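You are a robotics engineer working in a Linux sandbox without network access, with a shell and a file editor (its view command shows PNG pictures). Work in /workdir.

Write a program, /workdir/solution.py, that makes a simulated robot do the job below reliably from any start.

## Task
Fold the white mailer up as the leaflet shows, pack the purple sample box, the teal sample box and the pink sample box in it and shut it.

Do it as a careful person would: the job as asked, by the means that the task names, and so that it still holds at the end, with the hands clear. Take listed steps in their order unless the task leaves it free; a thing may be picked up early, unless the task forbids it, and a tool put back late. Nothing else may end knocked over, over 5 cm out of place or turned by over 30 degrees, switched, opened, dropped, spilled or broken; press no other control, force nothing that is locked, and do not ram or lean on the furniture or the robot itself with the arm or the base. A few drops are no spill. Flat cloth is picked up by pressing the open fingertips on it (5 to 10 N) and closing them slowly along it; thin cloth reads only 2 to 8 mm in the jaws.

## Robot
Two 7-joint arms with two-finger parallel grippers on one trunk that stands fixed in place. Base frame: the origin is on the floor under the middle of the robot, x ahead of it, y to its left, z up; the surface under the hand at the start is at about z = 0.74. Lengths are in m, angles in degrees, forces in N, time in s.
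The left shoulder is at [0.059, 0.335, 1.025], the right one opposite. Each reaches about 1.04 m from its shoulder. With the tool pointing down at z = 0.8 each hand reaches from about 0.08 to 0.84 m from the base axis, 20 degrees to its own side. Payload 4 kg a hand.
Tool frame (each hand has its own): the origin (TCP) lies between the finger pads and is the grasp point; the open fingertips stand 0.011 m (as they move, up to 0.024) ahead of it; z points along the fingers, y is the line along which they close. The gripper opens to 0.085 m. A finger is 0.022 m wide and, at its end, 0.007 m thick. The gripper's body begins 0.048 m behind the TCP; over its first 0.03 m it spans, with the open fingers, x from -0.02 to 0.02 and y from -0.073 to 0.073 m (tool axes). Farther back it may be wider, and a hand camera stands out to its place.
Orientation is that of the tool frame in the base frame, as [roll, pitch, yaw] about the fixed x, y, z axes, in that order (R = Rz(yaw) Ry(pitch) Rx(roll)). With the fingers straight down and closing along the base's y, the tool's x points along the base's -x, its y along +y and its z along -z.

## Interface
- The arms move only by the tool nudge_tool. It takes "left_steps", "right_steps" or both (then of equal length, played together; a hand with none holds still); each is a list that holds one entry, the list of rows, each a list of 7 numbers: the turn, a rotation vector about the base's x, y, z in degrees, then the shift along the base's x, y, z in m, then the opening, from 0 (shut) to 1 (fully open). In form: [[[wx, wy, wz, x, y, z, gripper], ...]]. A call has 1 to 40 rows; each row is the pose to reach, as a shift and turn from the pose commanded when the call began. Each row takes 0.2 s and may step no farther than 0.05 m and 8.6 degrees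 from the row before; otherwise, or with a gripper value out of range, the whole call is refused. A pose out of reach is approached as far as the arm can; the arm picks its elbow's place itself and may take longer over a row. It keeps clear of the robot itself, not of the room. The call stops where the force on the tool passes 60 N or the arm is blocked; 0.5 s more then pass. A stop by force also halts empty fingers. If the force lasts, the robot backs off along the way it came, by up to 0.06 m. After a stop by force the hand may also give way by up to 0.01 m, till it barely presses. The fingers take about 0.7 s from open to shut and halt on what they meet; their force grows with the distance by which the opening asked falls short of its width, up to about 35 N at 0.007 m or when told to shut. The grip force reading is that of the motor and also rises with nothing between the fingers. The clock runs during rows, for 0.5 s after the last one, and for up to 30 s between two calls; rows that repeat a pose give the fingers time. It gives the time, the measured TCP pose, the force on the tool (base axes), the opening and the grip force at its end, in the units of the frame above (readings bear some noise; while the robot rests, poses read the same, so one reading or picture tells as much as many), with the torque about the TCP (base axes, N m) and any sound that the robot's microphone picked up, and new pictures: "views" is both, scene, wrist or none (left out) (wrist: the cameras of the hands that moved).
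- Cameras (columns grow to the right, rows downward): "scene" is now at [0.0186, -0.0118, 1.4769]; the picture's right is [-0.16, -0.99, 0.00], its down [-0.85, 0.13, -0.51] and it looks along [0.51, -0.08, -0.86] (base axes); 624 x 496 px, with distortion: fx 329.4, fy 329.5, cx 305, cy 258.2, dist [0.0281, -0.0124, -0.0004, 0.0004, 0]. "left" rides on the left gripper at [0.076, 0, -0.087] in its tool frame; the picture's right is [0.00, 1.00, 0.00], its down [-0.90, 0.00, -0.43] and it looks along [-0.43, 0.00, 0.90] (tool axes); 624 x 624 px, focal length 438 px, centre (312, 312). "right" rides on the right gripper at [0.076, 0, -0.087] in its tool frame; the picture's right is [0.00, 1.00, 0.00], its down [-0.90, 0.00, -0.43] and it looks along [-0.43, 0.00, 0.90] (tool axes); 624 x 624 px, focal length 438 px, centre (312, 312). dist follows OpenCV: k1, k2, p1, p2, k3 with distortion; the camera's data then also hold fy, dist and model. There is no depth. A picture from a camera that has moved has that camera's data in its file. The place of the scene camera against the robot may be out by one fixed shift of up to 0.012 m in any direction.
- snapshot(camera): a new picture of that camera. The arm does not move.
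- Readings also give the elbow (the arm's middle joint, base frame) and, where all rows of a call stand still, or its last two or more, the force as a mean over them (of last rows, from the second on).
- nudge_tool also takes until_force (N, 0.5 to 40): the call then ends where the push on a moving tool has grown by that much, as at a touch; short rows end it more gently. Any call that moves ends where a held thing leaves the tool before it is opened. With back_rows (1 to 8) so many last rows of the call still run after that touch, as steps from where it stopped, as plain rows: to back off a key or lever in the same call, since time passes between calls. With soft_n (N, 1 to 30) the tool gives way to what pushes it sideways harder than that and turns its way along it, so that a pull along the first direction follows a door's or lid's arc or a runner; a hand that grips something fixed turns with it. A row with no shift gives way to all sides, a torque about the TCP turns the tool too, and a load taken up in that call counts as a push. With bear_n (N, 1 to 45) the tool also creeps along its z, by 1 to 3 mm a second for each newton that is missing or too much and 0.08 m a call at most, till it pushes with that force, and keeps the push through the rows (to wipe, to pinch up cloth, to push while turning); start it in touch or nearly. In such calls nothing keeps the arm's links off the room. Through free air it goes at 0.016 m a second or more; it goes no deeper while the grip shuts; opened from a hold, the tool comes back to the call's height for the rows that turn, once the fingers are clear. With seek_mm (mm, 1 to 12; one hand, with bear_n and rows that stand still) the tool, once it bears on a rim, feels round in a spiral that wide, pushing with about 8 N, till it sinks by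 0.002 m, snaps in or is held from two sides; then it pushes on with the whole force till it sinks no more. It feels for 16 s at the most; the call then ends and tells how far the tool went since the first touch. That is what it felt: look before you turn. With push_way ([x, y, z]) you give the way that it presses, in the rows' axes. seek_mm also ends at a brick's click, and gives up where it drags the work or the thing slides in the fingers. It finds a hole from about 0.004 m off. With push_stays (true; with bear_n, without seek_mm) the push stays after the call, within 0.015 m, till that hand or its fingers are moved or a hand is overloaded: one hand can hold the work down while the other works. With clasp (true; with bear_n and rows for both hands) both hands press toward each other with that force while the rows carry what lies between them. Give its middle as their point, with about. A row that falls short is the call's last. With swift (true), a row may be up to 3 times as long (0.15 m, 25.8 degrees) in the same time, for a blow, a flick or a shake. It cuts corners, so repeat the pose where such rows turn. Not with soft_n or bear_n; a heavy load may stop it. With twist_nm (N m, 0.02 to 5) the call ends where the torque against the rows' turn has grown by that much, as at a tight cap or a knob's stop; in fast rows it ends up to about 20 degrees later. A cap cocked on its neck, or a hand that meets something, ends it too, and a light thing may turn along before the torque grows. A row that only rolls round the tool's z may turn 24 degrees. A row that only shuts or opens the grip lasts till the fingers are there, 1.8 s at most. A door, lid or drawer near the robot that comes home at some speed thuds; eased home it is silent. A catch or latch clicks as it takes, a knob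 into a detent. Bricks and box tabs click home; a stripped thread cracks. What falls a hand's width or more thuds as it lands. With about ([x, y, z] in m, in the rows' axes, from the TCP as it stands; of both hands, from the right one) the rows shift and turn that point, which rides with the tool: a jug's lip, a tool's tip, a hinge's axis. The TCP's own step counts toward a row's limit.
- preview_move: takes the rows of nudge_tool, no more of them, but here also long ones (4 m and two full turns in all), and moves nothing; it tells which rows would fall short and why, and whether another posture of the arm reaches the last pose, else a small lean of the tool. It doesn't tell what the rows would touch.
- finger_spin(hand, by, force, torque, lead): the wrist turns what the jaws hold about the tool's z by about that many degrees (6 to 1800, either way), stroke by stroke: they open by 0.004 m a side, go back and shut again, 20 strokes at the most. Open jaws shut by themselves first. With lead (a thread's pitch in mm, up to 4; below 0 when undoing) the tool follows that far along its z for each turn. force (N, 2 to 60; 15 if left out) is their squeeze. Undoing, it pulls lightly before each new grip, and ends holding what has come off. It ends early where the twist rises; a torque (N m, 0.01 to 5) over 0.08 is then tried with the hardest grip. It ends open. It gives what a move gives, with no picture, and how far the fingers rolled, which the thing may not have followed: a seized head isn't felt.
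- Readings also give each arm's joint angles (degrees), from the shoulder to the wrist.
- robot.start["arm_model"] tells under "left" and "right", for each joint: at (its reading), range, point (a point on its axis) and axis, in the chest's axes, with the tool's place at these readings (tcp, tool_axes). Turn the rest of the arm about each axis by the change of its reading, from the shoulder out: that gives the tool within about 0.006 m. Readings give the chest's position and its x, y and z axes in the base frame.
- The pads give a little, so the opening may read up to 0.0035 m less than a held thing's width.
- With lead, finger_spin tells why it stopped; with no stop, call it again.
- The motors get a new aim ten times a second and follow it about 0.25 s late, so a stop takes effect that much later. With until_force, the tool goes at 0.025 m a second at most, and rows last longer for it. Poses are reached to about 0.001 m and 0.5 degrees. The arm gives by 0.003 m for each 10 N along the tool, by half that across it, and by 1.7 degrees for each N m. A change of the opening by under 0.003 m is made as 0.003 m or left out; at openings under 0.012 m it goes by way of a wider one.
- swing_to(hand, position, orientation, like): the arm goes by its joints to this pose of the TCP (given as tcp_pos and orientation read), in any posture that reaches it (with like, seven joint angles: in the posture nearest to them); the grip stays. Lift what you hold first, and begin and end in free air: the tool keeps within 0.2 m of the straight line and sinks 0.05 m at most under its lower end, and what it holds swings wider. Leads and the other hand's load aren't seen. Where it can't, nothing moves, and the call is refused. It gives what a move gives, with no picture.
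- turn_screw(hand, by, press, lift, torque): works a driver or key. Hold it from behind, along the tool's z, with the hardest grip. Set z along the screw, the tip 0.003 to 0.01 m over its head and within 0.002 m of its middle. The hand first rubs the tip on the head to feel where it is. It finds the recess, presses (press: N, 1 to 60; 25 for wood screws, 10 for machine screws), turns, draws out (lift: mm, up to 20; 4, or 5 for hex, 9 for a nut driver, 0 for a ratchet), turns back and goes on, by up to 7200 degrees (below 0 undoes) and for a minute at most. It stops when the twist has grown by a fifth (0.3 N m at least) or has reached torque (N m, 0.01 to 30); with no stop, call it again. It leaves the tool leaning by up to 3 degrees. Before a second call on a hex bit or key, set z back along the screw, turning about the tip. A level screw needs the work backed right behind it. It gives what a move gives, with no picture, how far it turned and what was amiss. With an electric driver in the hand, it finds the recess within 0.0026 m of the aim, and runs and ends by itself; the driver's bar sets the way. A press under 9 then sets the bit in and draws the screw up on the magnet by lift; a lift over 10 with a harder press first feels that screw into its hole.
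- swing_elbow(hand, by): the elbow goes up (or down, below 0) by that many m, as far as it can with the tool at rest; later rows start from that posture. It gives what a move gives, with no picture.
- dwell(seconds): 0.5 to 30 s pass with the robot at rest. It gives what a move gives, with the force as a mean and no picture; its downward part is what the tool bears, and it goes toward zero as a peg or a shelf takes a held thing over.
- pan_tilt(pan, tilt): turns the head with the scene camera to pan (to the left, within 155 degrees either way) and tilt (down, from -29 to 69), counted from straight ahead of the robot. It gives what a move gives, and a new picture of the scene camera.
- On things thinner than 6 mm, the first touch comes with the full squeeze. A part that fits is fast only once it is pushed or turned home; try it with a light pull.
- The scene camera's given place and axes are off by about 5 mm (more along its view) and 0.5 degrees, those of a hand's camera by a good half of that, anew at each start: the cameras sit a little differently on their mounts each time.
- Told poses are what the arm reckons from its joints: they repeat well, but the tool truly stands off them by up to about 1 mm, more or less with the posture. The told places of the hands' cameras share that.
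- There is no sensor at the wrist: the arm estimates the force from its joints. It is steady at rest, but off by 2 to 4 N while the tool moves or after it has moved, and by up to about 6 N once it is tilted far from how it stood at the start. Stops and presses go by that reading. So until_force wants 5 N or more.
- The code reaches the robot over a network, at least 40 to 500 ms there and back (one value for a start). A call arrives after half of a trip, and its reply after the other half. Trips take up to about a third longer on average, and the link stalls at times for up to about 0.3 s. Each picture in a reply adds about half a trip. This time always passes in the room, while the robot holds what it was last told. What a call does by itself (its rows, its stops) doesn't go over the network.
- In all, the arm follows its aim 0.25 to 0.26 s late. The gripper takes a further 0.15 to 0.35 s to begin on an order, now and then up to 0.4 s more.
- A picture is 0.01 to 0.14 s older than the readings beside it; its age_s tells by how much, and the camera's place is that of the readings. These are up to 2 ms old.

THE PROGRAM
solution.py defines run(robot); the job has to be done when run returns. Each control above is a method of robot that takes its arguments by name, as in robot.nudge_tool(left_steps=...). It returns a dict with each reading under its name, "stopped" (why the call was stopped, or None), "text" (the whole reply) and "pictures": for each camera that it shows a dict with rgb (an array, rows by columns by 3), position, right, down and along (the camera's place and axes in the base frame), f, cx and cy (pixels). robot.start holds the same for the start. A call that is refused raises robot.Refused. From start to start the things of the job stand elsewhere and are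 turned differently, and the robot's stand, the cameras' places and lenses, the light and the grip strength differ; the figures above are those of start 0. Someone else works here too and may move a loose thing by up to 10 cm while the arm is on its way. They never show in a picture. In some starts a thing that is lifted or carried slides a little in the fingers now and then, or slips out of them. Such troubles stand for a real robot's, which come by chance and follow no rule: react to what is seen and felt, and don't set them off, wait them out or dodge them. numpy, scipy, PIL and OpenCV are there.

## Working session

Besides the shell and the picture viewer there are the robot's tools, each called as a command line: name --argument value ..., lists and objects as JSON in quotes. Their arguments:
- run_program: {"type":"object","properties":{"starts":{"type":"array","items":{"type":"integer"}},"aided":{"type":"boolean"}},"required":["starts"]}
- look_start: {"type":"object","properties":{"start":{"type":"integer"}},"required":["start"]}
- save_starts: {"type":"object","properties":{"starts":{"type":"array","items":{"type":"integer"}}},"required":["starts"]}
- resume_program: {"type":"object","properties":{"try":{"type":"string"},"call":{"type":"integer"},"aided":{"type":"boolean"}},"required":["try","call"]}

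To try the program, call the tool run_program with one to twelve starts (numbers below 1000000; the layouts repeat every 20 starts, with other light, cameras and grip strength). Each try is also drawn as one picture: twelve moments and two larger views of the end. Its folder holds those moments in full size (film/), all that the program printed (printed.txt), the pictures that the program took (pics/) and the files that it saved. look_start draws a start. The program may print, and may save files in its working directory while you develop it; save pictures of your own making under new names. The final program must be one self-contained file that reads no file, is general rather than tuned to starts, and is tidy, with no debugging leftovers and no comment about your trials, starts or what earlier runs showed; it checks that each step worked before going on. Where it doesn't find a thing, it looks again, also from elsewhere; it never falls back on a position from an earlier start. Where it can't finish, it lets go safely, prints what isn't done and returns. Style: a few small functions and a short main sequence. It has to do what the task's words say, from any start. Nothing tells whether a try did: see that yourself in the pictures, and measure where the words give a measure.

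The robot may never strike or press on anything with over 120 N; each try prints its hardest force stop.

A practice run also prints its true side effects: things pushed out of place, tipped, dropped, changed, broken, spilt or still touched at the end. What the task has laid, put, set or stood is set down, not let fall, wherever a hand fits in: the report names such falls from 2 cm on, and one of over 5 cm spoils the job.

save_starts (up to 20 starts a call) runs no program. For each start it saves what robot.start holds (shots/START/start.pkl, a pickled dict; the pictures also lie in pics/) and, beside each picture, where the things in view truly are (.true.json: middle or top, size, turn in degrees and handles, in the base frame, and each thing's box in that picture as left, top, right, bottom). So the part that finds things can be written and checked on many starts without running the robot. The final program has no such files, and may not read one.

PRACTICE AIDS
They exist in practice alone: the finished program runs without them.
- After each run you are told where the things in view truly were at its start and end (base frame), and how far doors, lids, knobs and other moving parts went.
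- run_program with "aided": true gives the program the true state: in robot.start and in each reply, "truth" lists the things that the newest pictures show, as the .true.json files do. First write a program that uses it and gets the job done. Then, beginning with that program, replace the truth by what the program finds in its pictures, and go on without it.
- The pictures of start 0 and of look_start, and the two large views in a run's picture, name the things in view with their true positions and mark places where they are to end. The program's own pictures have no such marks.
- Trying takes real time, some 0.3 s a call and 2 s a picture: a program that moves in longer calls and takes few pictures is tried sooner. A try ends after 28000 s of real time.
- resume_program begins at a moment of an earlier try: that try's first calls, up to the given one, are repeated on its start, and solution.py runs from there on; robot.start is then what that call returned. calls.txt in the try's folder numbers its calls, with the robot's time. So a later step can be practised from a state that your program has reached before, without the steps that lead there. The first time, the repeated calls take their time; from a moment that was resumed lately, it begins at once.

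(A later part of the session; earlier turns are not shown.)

resume_program --try "053_start0" --call 206 --aided true

```text
start 0: the program ran to its end; ended at 745 s after 31 calls; force stops 0; side effects: mailer left front ear is still touched; mailer left back ear is still touched; mailer right inner is still touched; picture: runs/054_start0/film.png
truly, at the start (base frame, m): white mailer middle [0.348, -0.003, 0.741], turned -114.0 degrees; purple sample box middle [0.557, 0.227, 0.748], turned -35.0 degrees; white mailer inside top [0.352, -0.005, 0.743], turned -114.0 degrees; teal sample box middle [0.587, 0.12, 0.748], turned 122.0 degrees; pink sample box middle [0.464, -0.257, 0.748], turned -82.0 degrees; white mailer right lid wing middle [0.466, -0.167, 0.741], turned to 0.0 degrees (shut 90.0, open 0.0); white mailer left inner wall middle [0.426, 0.169, 0.741], turned to 0.0 degrees (shut 90.0, open 0.0); white mailer tuck flap middle [0.583, -0.109, 0.741], turned to -0.0 degrees (shut 90.0, open 0.0); white mailer lid middle [0.507, -0.075, 0.741], turned to -0.0 degrees (shut 90.0, open 0.0); white mailer left wall top middle [0.412, 0.138, 0.741], turned to 0.0 degrees (shut 90.0, open 0.0); white mailer right back ear middle [0.382, -0.139, 0.741], turned to 0.0 degrees (shut 90.0, open 0.0); white mailer left back ear middle [0.472, 0.061, 0.741], turned to 0.0 degrees (shut 90.0, open 0.0); white mailer left outer wall middle [0.398, 0.106, 0.741], turned to -0.0 degrees (shut 90.0, open 0.0); white mailer back wall middle [0.429, -0.04, 0.741], turned to -0.0 degrees (shut 90.0, open 0.0); white mailer left lid wing middle [0.549, 0.016, 0.741], turned to 0.0 degrees (shut 90.0, open 0.0); white mailer left front ear middle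 [0.314, 0.132, 0.741], turned to -0.0 degrees (shut 90.0, open 0.0)
truly, at the end (base frame, m): white mailer middle [0.36, -0.016, 0.741], turned -109.0 degrees; purple sample box middle [0.557, 0.227, 0.748], turned -35.0 degrees; white mailer inside top [0.364, -0.018, 0.743], turned -109.0 degrees; teal sample box middle [0.587, 0.12, 0.748], turned 122.0 degrees; white mailer right outer wall middle [0.332, -0.101, 0.773], turned to 88.7 degrees (shut 90.0, open 0.0); white mailer right inner wall middle [0.337, -0.084, 0.78], turned to 104.1 degrees (shut 90.0, open 0.0); white mailer right wall top middle [0.332, -0.099, 0.807], turned to 53.6 degrees (shut 90.0, open 0.0); white mailer right back ear middle [0.367, -0.109, 0.775], turned to 89.3 degrees (shut 90.0, open 0.0); white mailer left back ear middle [0.423, 0.055, 0.775], turned to 83.6 degrees (shut 90.0, open 0.0); white mailer left front ear middle [0.358, 0.074, 0.772], turned to 90.5 degrees (shut 90.0, open 0.0); white mailer left lid wing middle [0.462, 0.055, 0.859], turned to -0.9 degrees (shut 90.0, open 0.0); white mailer left outer wall middle [0.399, 0.097, 0.742], turned to 0.2 degrees (shut 90.0, open 0.0); white mailer front wall middle [0.307, 0.002, 0.773], turned to 89.7 degrees (shut 90.0, open 0.0); white mailer left wall top middle [0.41, 0.13, 0.742], turned to -0.3 degrees (shut 90.0, open 0.0); white mailer back wall middle [0.418, -0.036, 0.773], turned to 82.5 degrees (shut 90.0, open 0.0); white mailer right lid wing middle [0.397, -0.135, 0.859], turned to 0.2 degrees (shut 90.0, open 0.0)
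truly, parts that move: white mailer right lid wing turns from 90 (shut) to 0 (open) degrees: 0 at the start, 0 to 0.3 on the way, 0.2 at the end; white mailer left inner wall turns from 90 (shut) to 0 (open) degrees: 0 at the start, -0.1 to 0.7 on the way, 0.3 at the end; white mailer tuck flap turns from 90 (shut) to 0 (open) degrees: -0 at the start, -0.3 to 1.3 on the way, 1 at the end; white mailer lid turns from 90 (shut) to 0 (open) degrees: -0 at the start, -4.4 to 11.3 on the way, -4.4 at the end; white mailer left wall top turns from 90 (shut) to 0 (open) degrees: 0 at the start, -0.4 to 1.2 on the way, -0.3 at the end; white mailer right back ear turns from 90 (shut) to 0 (open) degrees: 0 at the start, -1.3 to 139.9 on the way, 89.3 at the end; white mailer left back ear turns from 90 (shut) to 0 (open) degrees: 0 at the start, -2 to 147.9 on the way, 83.6 at the end; white mailer left outer wall turns from 90 (shut) to 0 (open) degrees: -0 at the start, -0.1 to 2.1 on the way, 0.2 at the end
   [701] ridge R e[-1.  -0.3  3.7] F[2.2 2.2 6.2] g0
   [713] closed L e[0.4 2.5 5.2] F[-0.7  1.1  7.6] g51
  T  [ 361.   -16.3 -108.8]  back=89 front=92 RBE=90 RFE=92 RI=68 RO=90 RT=22
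## squared 219
   [720] flat R e[ 3.   0.1 16.7] F[12.8 -1.2 39.2] g0
  T  [ 361.3  -15.7 -108.8]  RFE=90 RI=34 RT=72
  T creased [ 361.4  -15.9 -108.8]  lid=-4 RI=37 RO=52 RT=40
## creased 224
   ! 225 nudge_tool stopped in row 40 (right hand): LEFT; RESET
   [736] 180 R e[0.1 0.1 0.1] F[-0.7  1.4 -0.7] g10
  T  [ 360.6  -16.3 -108.8]  back=83 front=90 LBE=84 RI=118 RO=90 RT=61
## rolled 227
   [738] shut R e[ 0.2 -0.   0.3] F[ 0.9  1.  -0.6] g9
  T  [ 360.6  -16.3 -108.8]  
   [739] down5 R e[0.2 0.1 5.2] F[ 3.3  0.8 13.2] g9
  T  [ 360.6  -16.3 -108.8]  
   [740] down10 R e[ 0.2  0.  10.2] F[ 5.7 -0.2 28.8] g9
  T  [ 360.6  -16.3 -108.8]  
   [742] down15 R e[ 0.1  0.  12.5] F[ 7.7  0.4 37.1] g9
  T  [ 360.6  -16.  -108.8]  
  T open [ 360.4  -16.3 -108.8]  RI=104 RO=89 RT=54
```

```bash
cd /workdir; ls dev; wc -l dev/*.py; cat dev/a_model.py dev/b_rig.py
```

```text
a_model.py
b_rig.py
c_steps.py
chk.py
d_close.py
dry.py
e.py
e1.py
e2.py
e3.py
e4.py
e5.py
e6.py
e7.py
kin.py
layouts.py
lib.py
mk
old
ops.py
py
res
state.py
t1.py
x_dev.py
  134 dev/a_model.py
  158 dev/b_rig.py
  255 dev/c_steps.py
   58 dev/chk.py
  146 dev/d_close.py
   56 dev/dry.py
   16 dev/e.py
   11 dev/e1.py
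   19 dev/e2.py
   19 dev/e3.py
   15 dev/e4.py
   19 dev/e5.py
   16 dev/e6.py
    3 dev/e7.py
   20 dev/kin.py
   20 dev/layouts.py
  134 dev/lib.py
   22 dev/ops.py
    1 dev/state.py
   15 dev/t1.py
   91 dev/x_dev.py
 1228 total
"""Fold a roll-end mailer, pack three sample boxes in it and shut it.

Lengths are in mm and angles in degrees. Moves are planned in the mailer's frame: the origin lies on the
table under the middle of its floor, x points to the right, y to the lid and z up.
"""
from itertools import takewhile

import cv2
import numpy as np
from scipy.spatial.transform import Rotation

X, Y, Z = np.eye(3)
TABLE = 740.0
CARD = 3.0
HANDS = {1: 'right', -1: 'left'}


class Failed(Exception):
    """A step could not be done."""


def vec(*values):
    return np.array(values, float)


def rot(axis, degrees):
    return Rotation.from_rotvec(np.asarray(axis, float) * degrees, degrees=True).as_matrix()


def rotvec(matrix):
    return Rotation.from_matrix(matrix).as_rotvec(degrees=True)


def rect(x0, x1, y0, y1):
    return [(x0, y0), (x1, y0), (x1, y1), (x0, y1)]


# ---------------------------------------------------------------- the card

def cut_panels():
    """Each panel of the blank: its parent, a point of its crease, the way it extends and its outline."""
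    ear = [(85, 59), (138, 59), (138, 101), (118, 116), (85, 118)]
    panels = {
        'floor': (None, None, None, rect(-88.2, 88.2, -56.5, 56.5)),
        'front': ('floor', (0, -56.5), (0, -1), rect(-85, 85, -119, -56.5)),
        'back': ('floor', (0, 56.5), (0, 1), rect(-85, 85, 56.5, 119.6)),
        'lid': ('back', (0, 119.6), (0, 1), rect(-77, 77, 119.6, 229.2)),
        'tuck': ('lid', (0, 229.2), (0, 1),
                 [(-74, 229.2), (74, 229.2), (74, 270), (58, 287), (-58, 287), (-74, 270)]),
    }
    for sign, side in HANDS.items():
        for name, parent, crease, outline in (
                ('front ear', 'front', 85, [(x, -y) for x, y in ear]),
                ('back ear', 'back', 85, ear),
                ('outer', 'floor', 88.2, rect(88.2, 151.3, -58, 58)),
                ('top', side + ' outer', 151.3, rect(151.3, 158.2, -55, 55)),
                ('inner', side + ' top', 158.2, [(158.2, -54), (220, -50), (220, 50), (158.2, 54)]),
                ('wing', 'lid', 77, [(77, 121), (133, 166), (133, 202), (77, 222)])):
            panels[f'{side} {name}'] = (parent, (sign * crease, 0), (sign, 0), [(sign * x, y) for x, y in outline])
    return panels


PANELS = cut_panels()


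def placed(panel, bends):
    """Turn and shift that take a panel from the flat blank to its place with the creases at these bends."""
    parent, crease, way, _ = PANELS[panel]
    if parent is None:
        return np.eye(3), np.zeros(3)
    turn, shift = placed(parent, bends)
    own = rot(np.cross([*way, 0], Z), bends.get(panel, 0))
    pivot = vec(*crease, CARD / 2)
    return turn @ own, shift + turn @ (pivot - own @ pivot)


def spot_on(panel, bends, x, y, z=0):
    turn, shift = placed(panel, bends)
    return turn @ vec(x, y, z) + shift


def within(outline, points):
    """How far points lie inside a convex outline (below 0: outside)."""
    corners = np.array(outline, float)
    normals = (np.roll(corners, -1, 0) - corners) @ [[0, 1], [-1, 0]]
    normals /= np.linalg.norm(normals, axis=1)[:, None]
    normals *= np.sign(np.sum((corners.mean(0) - corners) * normals, 1))[:, None]
    return (points[..., :2] @ normals.T - np.sum(corners * normals, 1)).min(-1)


# ---------------------------------------------------------------- the hand

def tool(camera, lean=0, toward=0):
    """Fingers down, with the hand's camera at one azimuth and its body leaning toward another."""
    return rot(rot(Z, toward) @ Y, lean) @ rot(Z, camera) @ rot(X, 180)


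def leaning(camera, x, y):
    return tool(camera, np.hypot(x, y), np.degrees(np.arctan2(y, x)))


def azimuth(hand):
    """Where the hand's camera points, from -50 to 310 degrees."""
    return (np.degrees(np.arctan2(hand[1, 0], hand[0, 0])) + 50) % 360 - 50


def blend(at, keys):
    """A hand turn between keys of (value, camera azimuth, lean along x, lean along y)."""
    values, *columns = np.array(keys, float).T
    return leaning(*(np.interp(at, values, column) for column in columns))


def tip_ahead(gap):
    """How far the fingertips stand ahead of the TCP at this opening."""
    return np.sqrt(57.1 ** 2 - (gap / 2 - 4.9) ** 2) - 32.6


def finger_points(gap=0):
    """Points on the fingers, in tool axes from the middle between the fingertips."""
    return np.array([(x, side * y, -up) for up in range(0, 48, 2) for x in (-11, 0, 11) for side in (1, -1)
                     for y in (gap / 2, gap / 2 + (7 if up < 7 else 8.7 + 0.475 * up))])


def against(panel, bends, spot, hand, gap=0):
    """Where the fingertips are when they touch the outside of a panel, over a spot of the flat blank."""
    turn, shift = placed(panel, bends)
    points = finger_points(gap) @ hand.T @ turn + [*spot, 0]
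    return turn @ vec(*spot, -points[within(PANELS[panel][3], points) > 0, 2].max()) + shift


def resting(hand, gap=0):
    """Height of the middle between the fingertips when their lowest corner is at height 0."""
    return -(finger_points(gap) @ hand.T)[:, 2].min()


# ---------------------------------------------------------------- the arms

WORK, HOLD = 1, -1
WRIST, WRIST_SPAN = 333, (256, 722)


class Arm:
    """Kinematics of one arm, from the model that the robot gives."""

    def __init__(self, model, chest):
        self.zero = np.array(model['at'])
        self.limits = np.array(model['range'])
        self.points = (np.array(model['point']) + chest) * 1000
        self.axes = np.array(model['axis'])
        self.tcp = (np.array(model['tcp']) + chest) * 1000
        self.hand = np.array(model['tool_axes']).T

    def forward(self, joints):
        turn, shift, points, axes = np.eye(3), np.zeros(3), [], []
        for point, axis, own in zip(self.points, self.axes, rot(self.axes, (joints - self.zero)[:, None])):
            points.append(turn @ point + shift)
            axes.append(turn @ axis)
            turn, shift = turn @ own, shift + turn @ (point - own @ point)
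        return turn @ self.tcp + shift, turn @ self.hand, np.array(points), np.array(axes)

    def eased(self, tip, hand):
        """The hand, tilted about its fingertips no more than it takes to bring the wrist within reach."""
        for _ in range(40):
            out = tip - WRIST * hand[:, 2] - self.points[1]
            span = np.linalg.norm(out)
            excess = span - np.clip(span, *WRIST_SPAN)
            if abs(excess) < 0.5:
                break
            hand = rot(np.cross(hand[:, 2], out / span), np.clip(np.degrees(excess / WRIST), -2, 2)) @ hand
        return hand

    def inverse(self, place, hand, swivel):
        """Joint angles with the elbow up and swung outward by swivel."""
        joints, free = vec(0, 30, -swivel, 85, 15, 70, 0), [0, 1, 3, 4, 5, 6]
        for _ in range(60):
            tcp, turn, points, axes = self.forward(joints)
            error = np.r_[(place - tcp) / 300, np.radians(rotvec(hand @ turn.T))]
            slope = np.vstack([np.cross(axes, tcp - points).T / 300, axes.T])[:, free]
            step = np.degrees(np.linalg.solve(slope.T @ slope + 1e-3 * np.eye(6), slope.T @ error))
            joints[free] += step / max(1, abs(step).max() / 15)
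            if abs(step).max() < 0.05:
                break
        return (joints + 180) % 360 - 180


class Rig:
    """Moves the fingertips in the mailer's frame.

    With side = -1 that frame is mirrored and the hands swap, so that each step is written for the right side
    alone: the hand on that side is WORK and the other one is HOLD.
    """

    def __init__(self, robot):
        self.robot, self.reply, self.side = robot, robot.start, 1
        self.pose, self.bends, self.clicks = np.zeros(3), dict.fromkeys(PANELS, 0), 0
        self.arms = {name: Arm(robot.start['arm_model'][name], robot.start['chest position']) for name in HANDS.values()}
        self.aim = {name: self.reading(name) for name in HANDS.values()}
        self.gap = {name: min(85, self.reply[name + '_finger_gap'] * 1000) for name in HANDS.values()}

    def name(self, role):
        return HANDS[role * self.side]

    def real(self, panel):
        """The true name of a panel of the mirrored mailer."""
        first, _, rest = panel.partition(' ')
        return f'{self.name(WORK if first == "right" else HOLD)} {rest}' if rest else panel

    def bend(self, panel):
        return self.bends[self.real(panel)]

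    def opening(self, role):
        return self.reply[self.name(role) + '_finger_gap'] * 1000

    def reading(self, name):
        return (np.array(self.reply[name + '_tcp_pos']) * 1000,
                Rotation.from_euler('xyz', self.reply[name + '_orientation'], degrees=True).as_matrix())

    def frame(self):
        return rot(Z, self.pose[2]) * [self.side, 1, 1], vec(*self.pose[:2], TABLE)

    def to_base(self, role, tip, hand, gap):
        turn, origin = self.frame()
        tip = origin + turn @ tip
        hand = self.arms[self.name(role)].eased(tip, turn @ hand * [1, self.side, 1])
        return tip - hand[:, 2] * tip_ahead(gap), hand

    def from_base(self, place, hand, gap):
        turn, origin = self.frame()
        return turn.T @ (place + hand[:, 2] * tip_ahead(gap) - origin), turn.T @ hand * [1, self.side, 1]

    def at(self, role):
        """The fingertips' place, the hand's turn and the opening that were last asked for."""
        name = self.name(role)
        return (*self.from_base(*self.aim[name], self.gap[name]), self.gap[name])

    def tip(self, role):
        name = self.name(role)
        return self.from_base(*self.reading(name), self.gap[name])[0]

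    def force(self, role):
        return self.frame()[0].T @ self.reply[self.name(role) + '_wrist_force']

    def rows(self, role, points, step):
        """Cut a path into rows. A point is a place, or a tuple of place, hand turn and perhaps opening."""
        rows, last = [self.aim[self.name(role)]], self.at(role)
        for point in points:
            point = point if isinstance(point, tuple) else (point,)
            point = (np.array(point[0], float), *point[1:], *last[len(point):])
            shift, turn, opening = point[0] - last[0], rotvec(point[1] @ last[1].T), point[2] - last[2]
            count = int(max(np.linalg.norm(shift) / step, np.linalg.norm(turn) / 8, abs(opening) / 25) * 0.999) + 1
            for share in np.arange(1, count + 1) / count:
                gap = last[2] + share * opening
                place, hand = self.to_base(role, last[0] + share * shift, rot(turn, share) @ last[1], gap)
                back, unturn = rows[-1][0] - place, rotvec(rows[-1][1] @ hand.T)
                parts = int(max(np.linalg.norm(back) / 49, np.linalg.norm(unturn) / 8.4)) + 1
                rows += [(place + back * left, rot(unturn, left) @ hand, gap) for left in np.arange(parts)[::-1] / parts]
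            last = point
        return rows[1:]

    def go(self, role, points, step=40):
        """Move a hand along a path, by at most step a row."""
        name, rows = self.name(role), self.rows(role, points, step)
        while rows:
            place, hand = self.aim[name]
            batch = list(takewhile(lambda row: np.linalg.norm(rotvec(row[1] @ hand.T)) < 165, rows[:40]))
            steps = [np.r_[rotvec(row[1] @ hand.T), (row[0] - place) / 1000, row[2] / 85].tolist() for row in batch]
            *self.aim[name], self.gap[name] = batch[-1]
            self.note(self.robot.nudge_tool(**{name + '_steps': [steps]}), name)
            why, rows = self.reply['stopped'], rows[len(batch):]
            if why and 'left the tool' not in why:
                raise Failed(why)
            if why:
                rows = batch[np.argmin([np.linalg.norm(row[0] - self.aim[name][0]) for row in batch]):] + rows
            rows = self.rows(role, [(*self.from_base(*row), row[2]) for row in rows], 49)

    def swing(self, role, tip, hand):
        """Take a hand to a pose in free air by its joints."""
        name = self.name(role)
        place, hand = self.to_base(role, vec(*tip), hand, self.gap[name])
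        self.note(self.robot.swing_to(
            hand=name, position=(place / 1000).tolist(), like=self.arms[name].inverse(place, hand, 25).tolist(),
            orientation=Rotation.from_matrix(hand).as_euler('xyz', degrees=True).tolist()))
        self.aim[name] = self.reading(name)

    def wait(self, seconds):
        self.note(self.robot.dwell(seconds=seconds))

    def note(self, reply, moved=None):
        self.reply = reply
        if moved and 'now the measured one' in reply['text']:
            self.aim[moved] = self.reading(moved)
        self.clicks += reply['text'].count('click')
```

```bash
cd /workdir; cat dev/c_steps.py
```

```text
# ---------------------------------------------------------------- moves that the steps share

def park(g, role, hand=tool(90)):
    """Take a hand up and out to its side, and give the arm a fresh posture for its next step."""
    tip = g.at(role)[0]
    home = vec(role * 240, -10, 230)
    rise = [[*tip[:2], max(tip[2] + 20, 100)]] if tip[2] < 150 else []
    g.go(role, rise + [(home, tool(np.clip(azimuth(g.at(role)[1]), 20, 200)), 0)])
    g.swing(role, home, hand)


def ready(g, hand, holder):
    for role in sorted((WORK, HOLD), key=lambda role: -g.at(role)[0][2]):
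        park(g, role, hand if role == WORK else holder)


def bear(g, role, force):
    """Press down till the hand feels about this force."""
    for _ in range(4):
        missing = force - g.force(role)[2]
        if missing > 3:
            g.go(role, [g.at(role)[0] - min(missing / 2.2, 9) * Z], step=5)


def pin(g, x, y, hand, gap, force):
    """Press the card down on the table with the holding hand."""
    down = vec(x, y, CARD + resting(hand, gap))
    g.go(HOLD, [(down + 110 * Z, hand, gap), down + 7 * Z])
    g.go(HOLD, [down - force / 2.6 * Z], step=6)
    bear(g, HOLD, force)


def until(g, done, step, **expected):
    """Repeat a step till a look at the mailer shows that it has worked."""
    for _ in range(4):
        if done():
            return
        try:
            step(g)
        except Failed as why:
            print(f'{step.__name__} was cut short: {why}')
        look(g, {g.real(panel.replace('_', ' ')): bend for panel, bend in expected.items()}); mark(g,step.__name__+str(g.side))
    if not done():
        raise Failed(f'{step.__name__} did not work')


# ---------------------------------------------------------------- folding

def pry(g, panel, edge, hand):
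    """Take a flat panel up to 60 degrees with the side of the shut fingers.

    A hard push on its edge lifts it by friction and cracks the crease. It springs back half of the way, and the
    fingers then get under it.
    """
    def beside(bend, off):
        return spot_on(panel, {panel: bend}, *edge) + vec(*PANELS[panel][2], 0) * (11 + off)
    g.go(WORK, [beside(0, 7) + 80 * Z, beside(0, 7) + 8 * Z])
    if g.bend(panel) < 18:
        g.go(WORK, [beside(0, 7), beside(0, -9)], step=5); show(g,'pushed',(1,-1))
        g.go(WORK, [beside(bend, -9) for bend in range(3, 64, 3)]); show(g,'63')
        g.go(WORK, [beside(63, 42), beside(0, 10) + 3 * Z])
    g.go(WORK, [beside(bend, 0) - 17 * Z for bend in range(20, 61, 4)], step=8)


def raise_front(g):
    hand, holder = tool(90), tool(0, 40, 180)
    ready(g, hand, holder)
    pin(g, -12, 64, holder, 85, 42)
    pry(g, 'front', (30, -119), hand)
    arc = [against('front', {'front': bend}, (np.interp(bend, [65, 90], [30, 42]), np.interp(bend, [110, 150], [-104, -100])), hand)
           for bend in range(65, 146, 8)]
    g.go(WORK, arc)
    g.wait(5); show(g,'over')
    g.go(WORK, arc[:0:-1] + [[42, -100, 90]])


def lift_back(g):
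    """Swing the back wall and the lid up by friction on the side edge of the tuck flap."""
    hand, holder = tool(0, 8, 270), tool(285)
    def beside(bend, off):
        return spot_on('tuck', {'back': bend}, 85 + off, 243) + Z * (resting(hand) - np.interp(bend, [0, 8, 70], [2.5, 1, 5]))
    ready(g, hand, holder)
    pin(g, -15, -15, holder, 85, 42)
    g.go(WORK, [beside(0, 7) + 80 * Z, beside(0, 7) + 8 * Z])
    g.go(WORK, [beside(0, 7), beside(0, -12)], step=4); show(g,'pushed',(1,-1))
    g.go(WORK, [beside(bend, -12) for bend in [*np.arange(0.5, 8.1, 0.5), *range(9, 20, 2), *range(20, 91, 3)]]); show(g,'90')
    g.go(WORK, [beside(bend, -12) for bend in range(85, 54, -5)] + [beside(55, 50), [200, 100, 160]])


def hold_side(g):
    holder = tool(180, 10, 180)
    ready(g, tool(0), holder)
    pin(g, -186, 8, holder, 70, 22)


def push_back(g, end=144, seconds=5):
    """Reach behind the tuck flap and swing the back wall forward with it."""
    def behind(bend):
        hand = blend(bend, [(45, 10, 45, 3), (100, 20, 12, 14)])
        return against('tuck', {'back': bend}, (50, 245), hand), hand
    start = round(g.bend('back')) - 14
    hold_side(g)
    tip, hand = behind(start)
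    g.go(WORK, [(tip + vec(130, 0, 40), hand), tip + 80 * X] + [behind(bend) for bend in np.linspace(start, end, 19)])
    g.wait(seconds); show(g,'over'); truth(g)
    g.go(WORK, [behind(bend) for bend in np.linspace(end, 62, 11)] + [behind(62)[0] + 130 * X])


def right_back(g):
    push_back(g, 98, 1)


EAR_STROKES = (  # the ear, the bend below which it needs the stroke, and keys of x, y, camera azimuth, lean x, lean y
    ('right back ear', 36, [(155, 100, 15, 38, 4), (120, 97, 15, 38, 6), (127, 80, 15, 36, 7), (130, 63, 15, 36, 11),
                            (128, 48, 15, 36, 14), (123, 37, 15, 38, 15), (115, 27, 15, 38, 17), (106, 20, 15, 39, 18)]),
    ('right back ear', 76, [(160, 27, 175, 3, -14), (137, 25, 175, 4, -14), (122, 14, 175, 4, -13), (109, 11, 175, 3, -12),
                            (88, 13, 170, 2, -12), (77, 15, 165, 1, -13), (66, 19, 160, 0, -15), (54, 26, 155, 0, -18)]),
    ('right front ear', 76, [(150, -118, 190, 6, 15), (126, -105, 190, 12, 17), (133, -67, 185, 14, 15), (129, -47, 185, 14, 13),
                             (120, -33, 185, 14, 11), (98, -19, 195, 10, 6), (76, -18, 210, 8, 4), (56, -28, 225, 6, 3)]),
)
EARS = ('right back ear', 'right front ear')


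def fold_ears(g):
    """Sweep both ears of a side far into the tray, low down so that their walls don't give way instead."""
    hold_side(g)
    for ear, needed, keys in EAR_STROKES:
        if g.bend(ear) < needed:
            hands = [leaning(*key[2:]) for key in keys]
            path = [(vec(*key[:2], CARD + 4 + resting(hand)), hand) for key, hand in zip(keys, hands)]
            park(g, WORK, tool(keys[0][2]))
            g.go(WORK, [(path[0][0] + vec(20, 0, 100), hands[0]), path[0][0] + 15 * Z])
            g.go(WORK, path, step=7)
            g.wait(4); show(g,ear); truth(g)
            g.go(WORK, path[-2:-4:-1] + [path[-3][0] - 80 * hands[-3][:, 2], [190, 0, 110]])


def hold_floor(g):
    holder = tool(180, 10, 180)
    ready(g, tool(0), holder)
    pin(g, -45, -10, holder, 0, 42)


def raise_side(g):
    hold_floor(g)
    pry(g, 'right inner', (220, -12), tool(0))
    arc = [against('right inner', {'right outer': bend, 'right top': 10, 'right inner': 52}, (203, -12), tool(0))
           for bend in range(2, 95, 4)]
    g.go(WORK, arc)
    g.wait(3)
    g.go(WORK, arc[:7:-2] + [[190, -12, 110]])


def on_inner_wall(outer, top, inner, x):
    return spot_on('right inner', {'right outer': outer, 'right top': top, 'right inner': inner}, x, -12)


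def on_ridge(top):
    return on_inner_wall(90, top, min(45, 90 - top), 170) + vec(10 - top / 30, 0, -3 - top / 7)


def reach_ridge(g):
    """Push the side wall upright close to its ridge, and bear lightly on that."""
    def behind(outer):
        hand = blend(outer, [(45, 0, 20, 0), (90, 0, 0, 0)])
        return on_inner_wall(outer, 6, 34, 170) + 11 * hand[:, 0], hand
    tip, hand = behind(38)
    g.go(WORK, [(tip + vec(35, 0, 30), hand)] + [behind(outer) for outer in (*range(38, 87, 6), 90)])
    g.go(WORK, [on_ridge(top) for top in (10, 20, 28)], step=3); show(g,'ridge')


def square_ends(g):
    """Hold both end walls upright: the open fingers press on the far ears and draw them together."""
    hand = tool(180)
    g.go(HOLD, [[*g.at(HOLD)[0][:2], 110], ([-88, 0, 100], hand, 85), [-88, 0, 75]])
    g.go(HOLD, [[-88, 0, 60]], step=4)
    g.go(HOLD, [([-88, -0.3 * i, 60 - 0.9 * i], hand, 85 - 5.5 * i) for i in range(1, 7)]); show(g,'closed',(HOLD,)); truth(g)


def flatten_ridge(g):
    g.go(WORK, [on_ridge(top) for top in range(40, 91, 10)], step=3)
    g.wait(4); show(g,'flat'); truth(g)
    g.go(WORK, [[82, -12, 70], [110, -12, 95], [140, -12, 125]], step=15)


def rolling(roll):
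    """One finger rides on the inner wall, while the other one closes in on the outer wall."""
    hand = blend(roll, [(85, 90, 15, -5), (118, 90, 20, -8), (140, 90, 10, -18), (160, 90, 0, -20)])
    across = hand[:, 1] * np.sign(hand[0, 1])
    outer = np.interp(roll, [75, 85, 95, 105, 118], [42, 52, 70, 82, 90])
    top = np.interp(roll, [75, 145, 180], [45, 82, 68])
    inner = on_inner_wall(outer, top, roll - top, 199) + Z * resting(hand) + X * np.interp(roll, [85, 105], [5, 0])
    gap = min(80, (90 + np.interp(roll, [95, 105, 118, 135], [45, 22, 5, 0]) - inner[0]) / across[0])
    return inner + across * gap / 2, hand, gap


def pinch_wall(g):
    """Pinch the double wall till its tabs have slid along the floor to their slots."""
    tip, hand, _ = rolling(180)
    for _ in range(4):
        g.go(WORK, [(tip, hand, 0)]); show(g,'shut')
        shut = g.opening(WORK)
        g.go(WORK, [(tip, hand, 16)])
        if shut < 11.5:
            break
    g.go(WORK, [(tip, hand, 45)]); truth(g,'open')
    g.go(WORK, [tip + 60 * Z], step=20)


def seat_tabs(g):
    g.go(WORK, [([82, -10, 85], tool(60, 5, 270), 0), [82, -10, 70]])
    g.go(WORK, [[82, -10, 52]], step=4); show(g,'seated')
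    g.go(WORK, [[82, -10, 100]])


def roll_side(g):
    g.clicks = 0
    hold_floor(g)
    if g.bend('right outer') < 80:
        reach_ridge(g)
        if g.bend('left outer') < 80:
            square_ends(g)
        flatten_ridge(g)
        tip, hand, gap = rolling(72)
        g.go(WORK, [(tip + vec(10, 0, 40), hand, gap)] + [rolling(roll) for roll in range(72, 181, 3)])
    else:
        tip, hand, _ = rolling(180)
        g.go(WORK, [(tip + 70 * Z, hand, 55), tip + 12 * Z])
    pinch_wall(g)
    seat_tabs(g)


def nearer_side(g, x, y):
    """The side whose hand has the shorter way to this spot on its own side of the mailer."""
    def way(side):
        return np.linalg.norm(g.pose[:2] + rot(Z, g.pose[2])[:2, :2] @ (side * x, y) - g.arms[HANDS[side]].points[1, :2])
    return min(HANDS, key=way)


def fold_tray(g):
    g.side = -nearer_side(g, 40, -120)
    until(g, lambda: g.bend('front') > 64, raise_front, front=77)
    g.side = near = nearer_side(g, 250, 245)
    until(g, lambda: g.bend('back') > 25, lift_back, back=46)
    until(g, lambda: g.bend('back') > 64, push_back, back=77)
    for g.side in (-near, near):
        until(g, lambda: min(map(g.bend, EARS)) > 76, fold_ears, right_back_ear=86, right_front_ear=86, back=66, front=75)
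    until(g, lambda: g.bend('back') > 72, right_back, back=77)
    for g.side in (1, -1):
        until(g, lambda: g.bend('right outer') > 40, raise_side, right_outer=50, right_inner=29)
        g.clicks = 0
        until(g, lambda: g.clicks and g.bend('right outer') > 84, roll_side, right_outer=90, right_top=93, right_inner=86,
              front=89, back=88, right_front_ear=90, right_back_ear=90)
```

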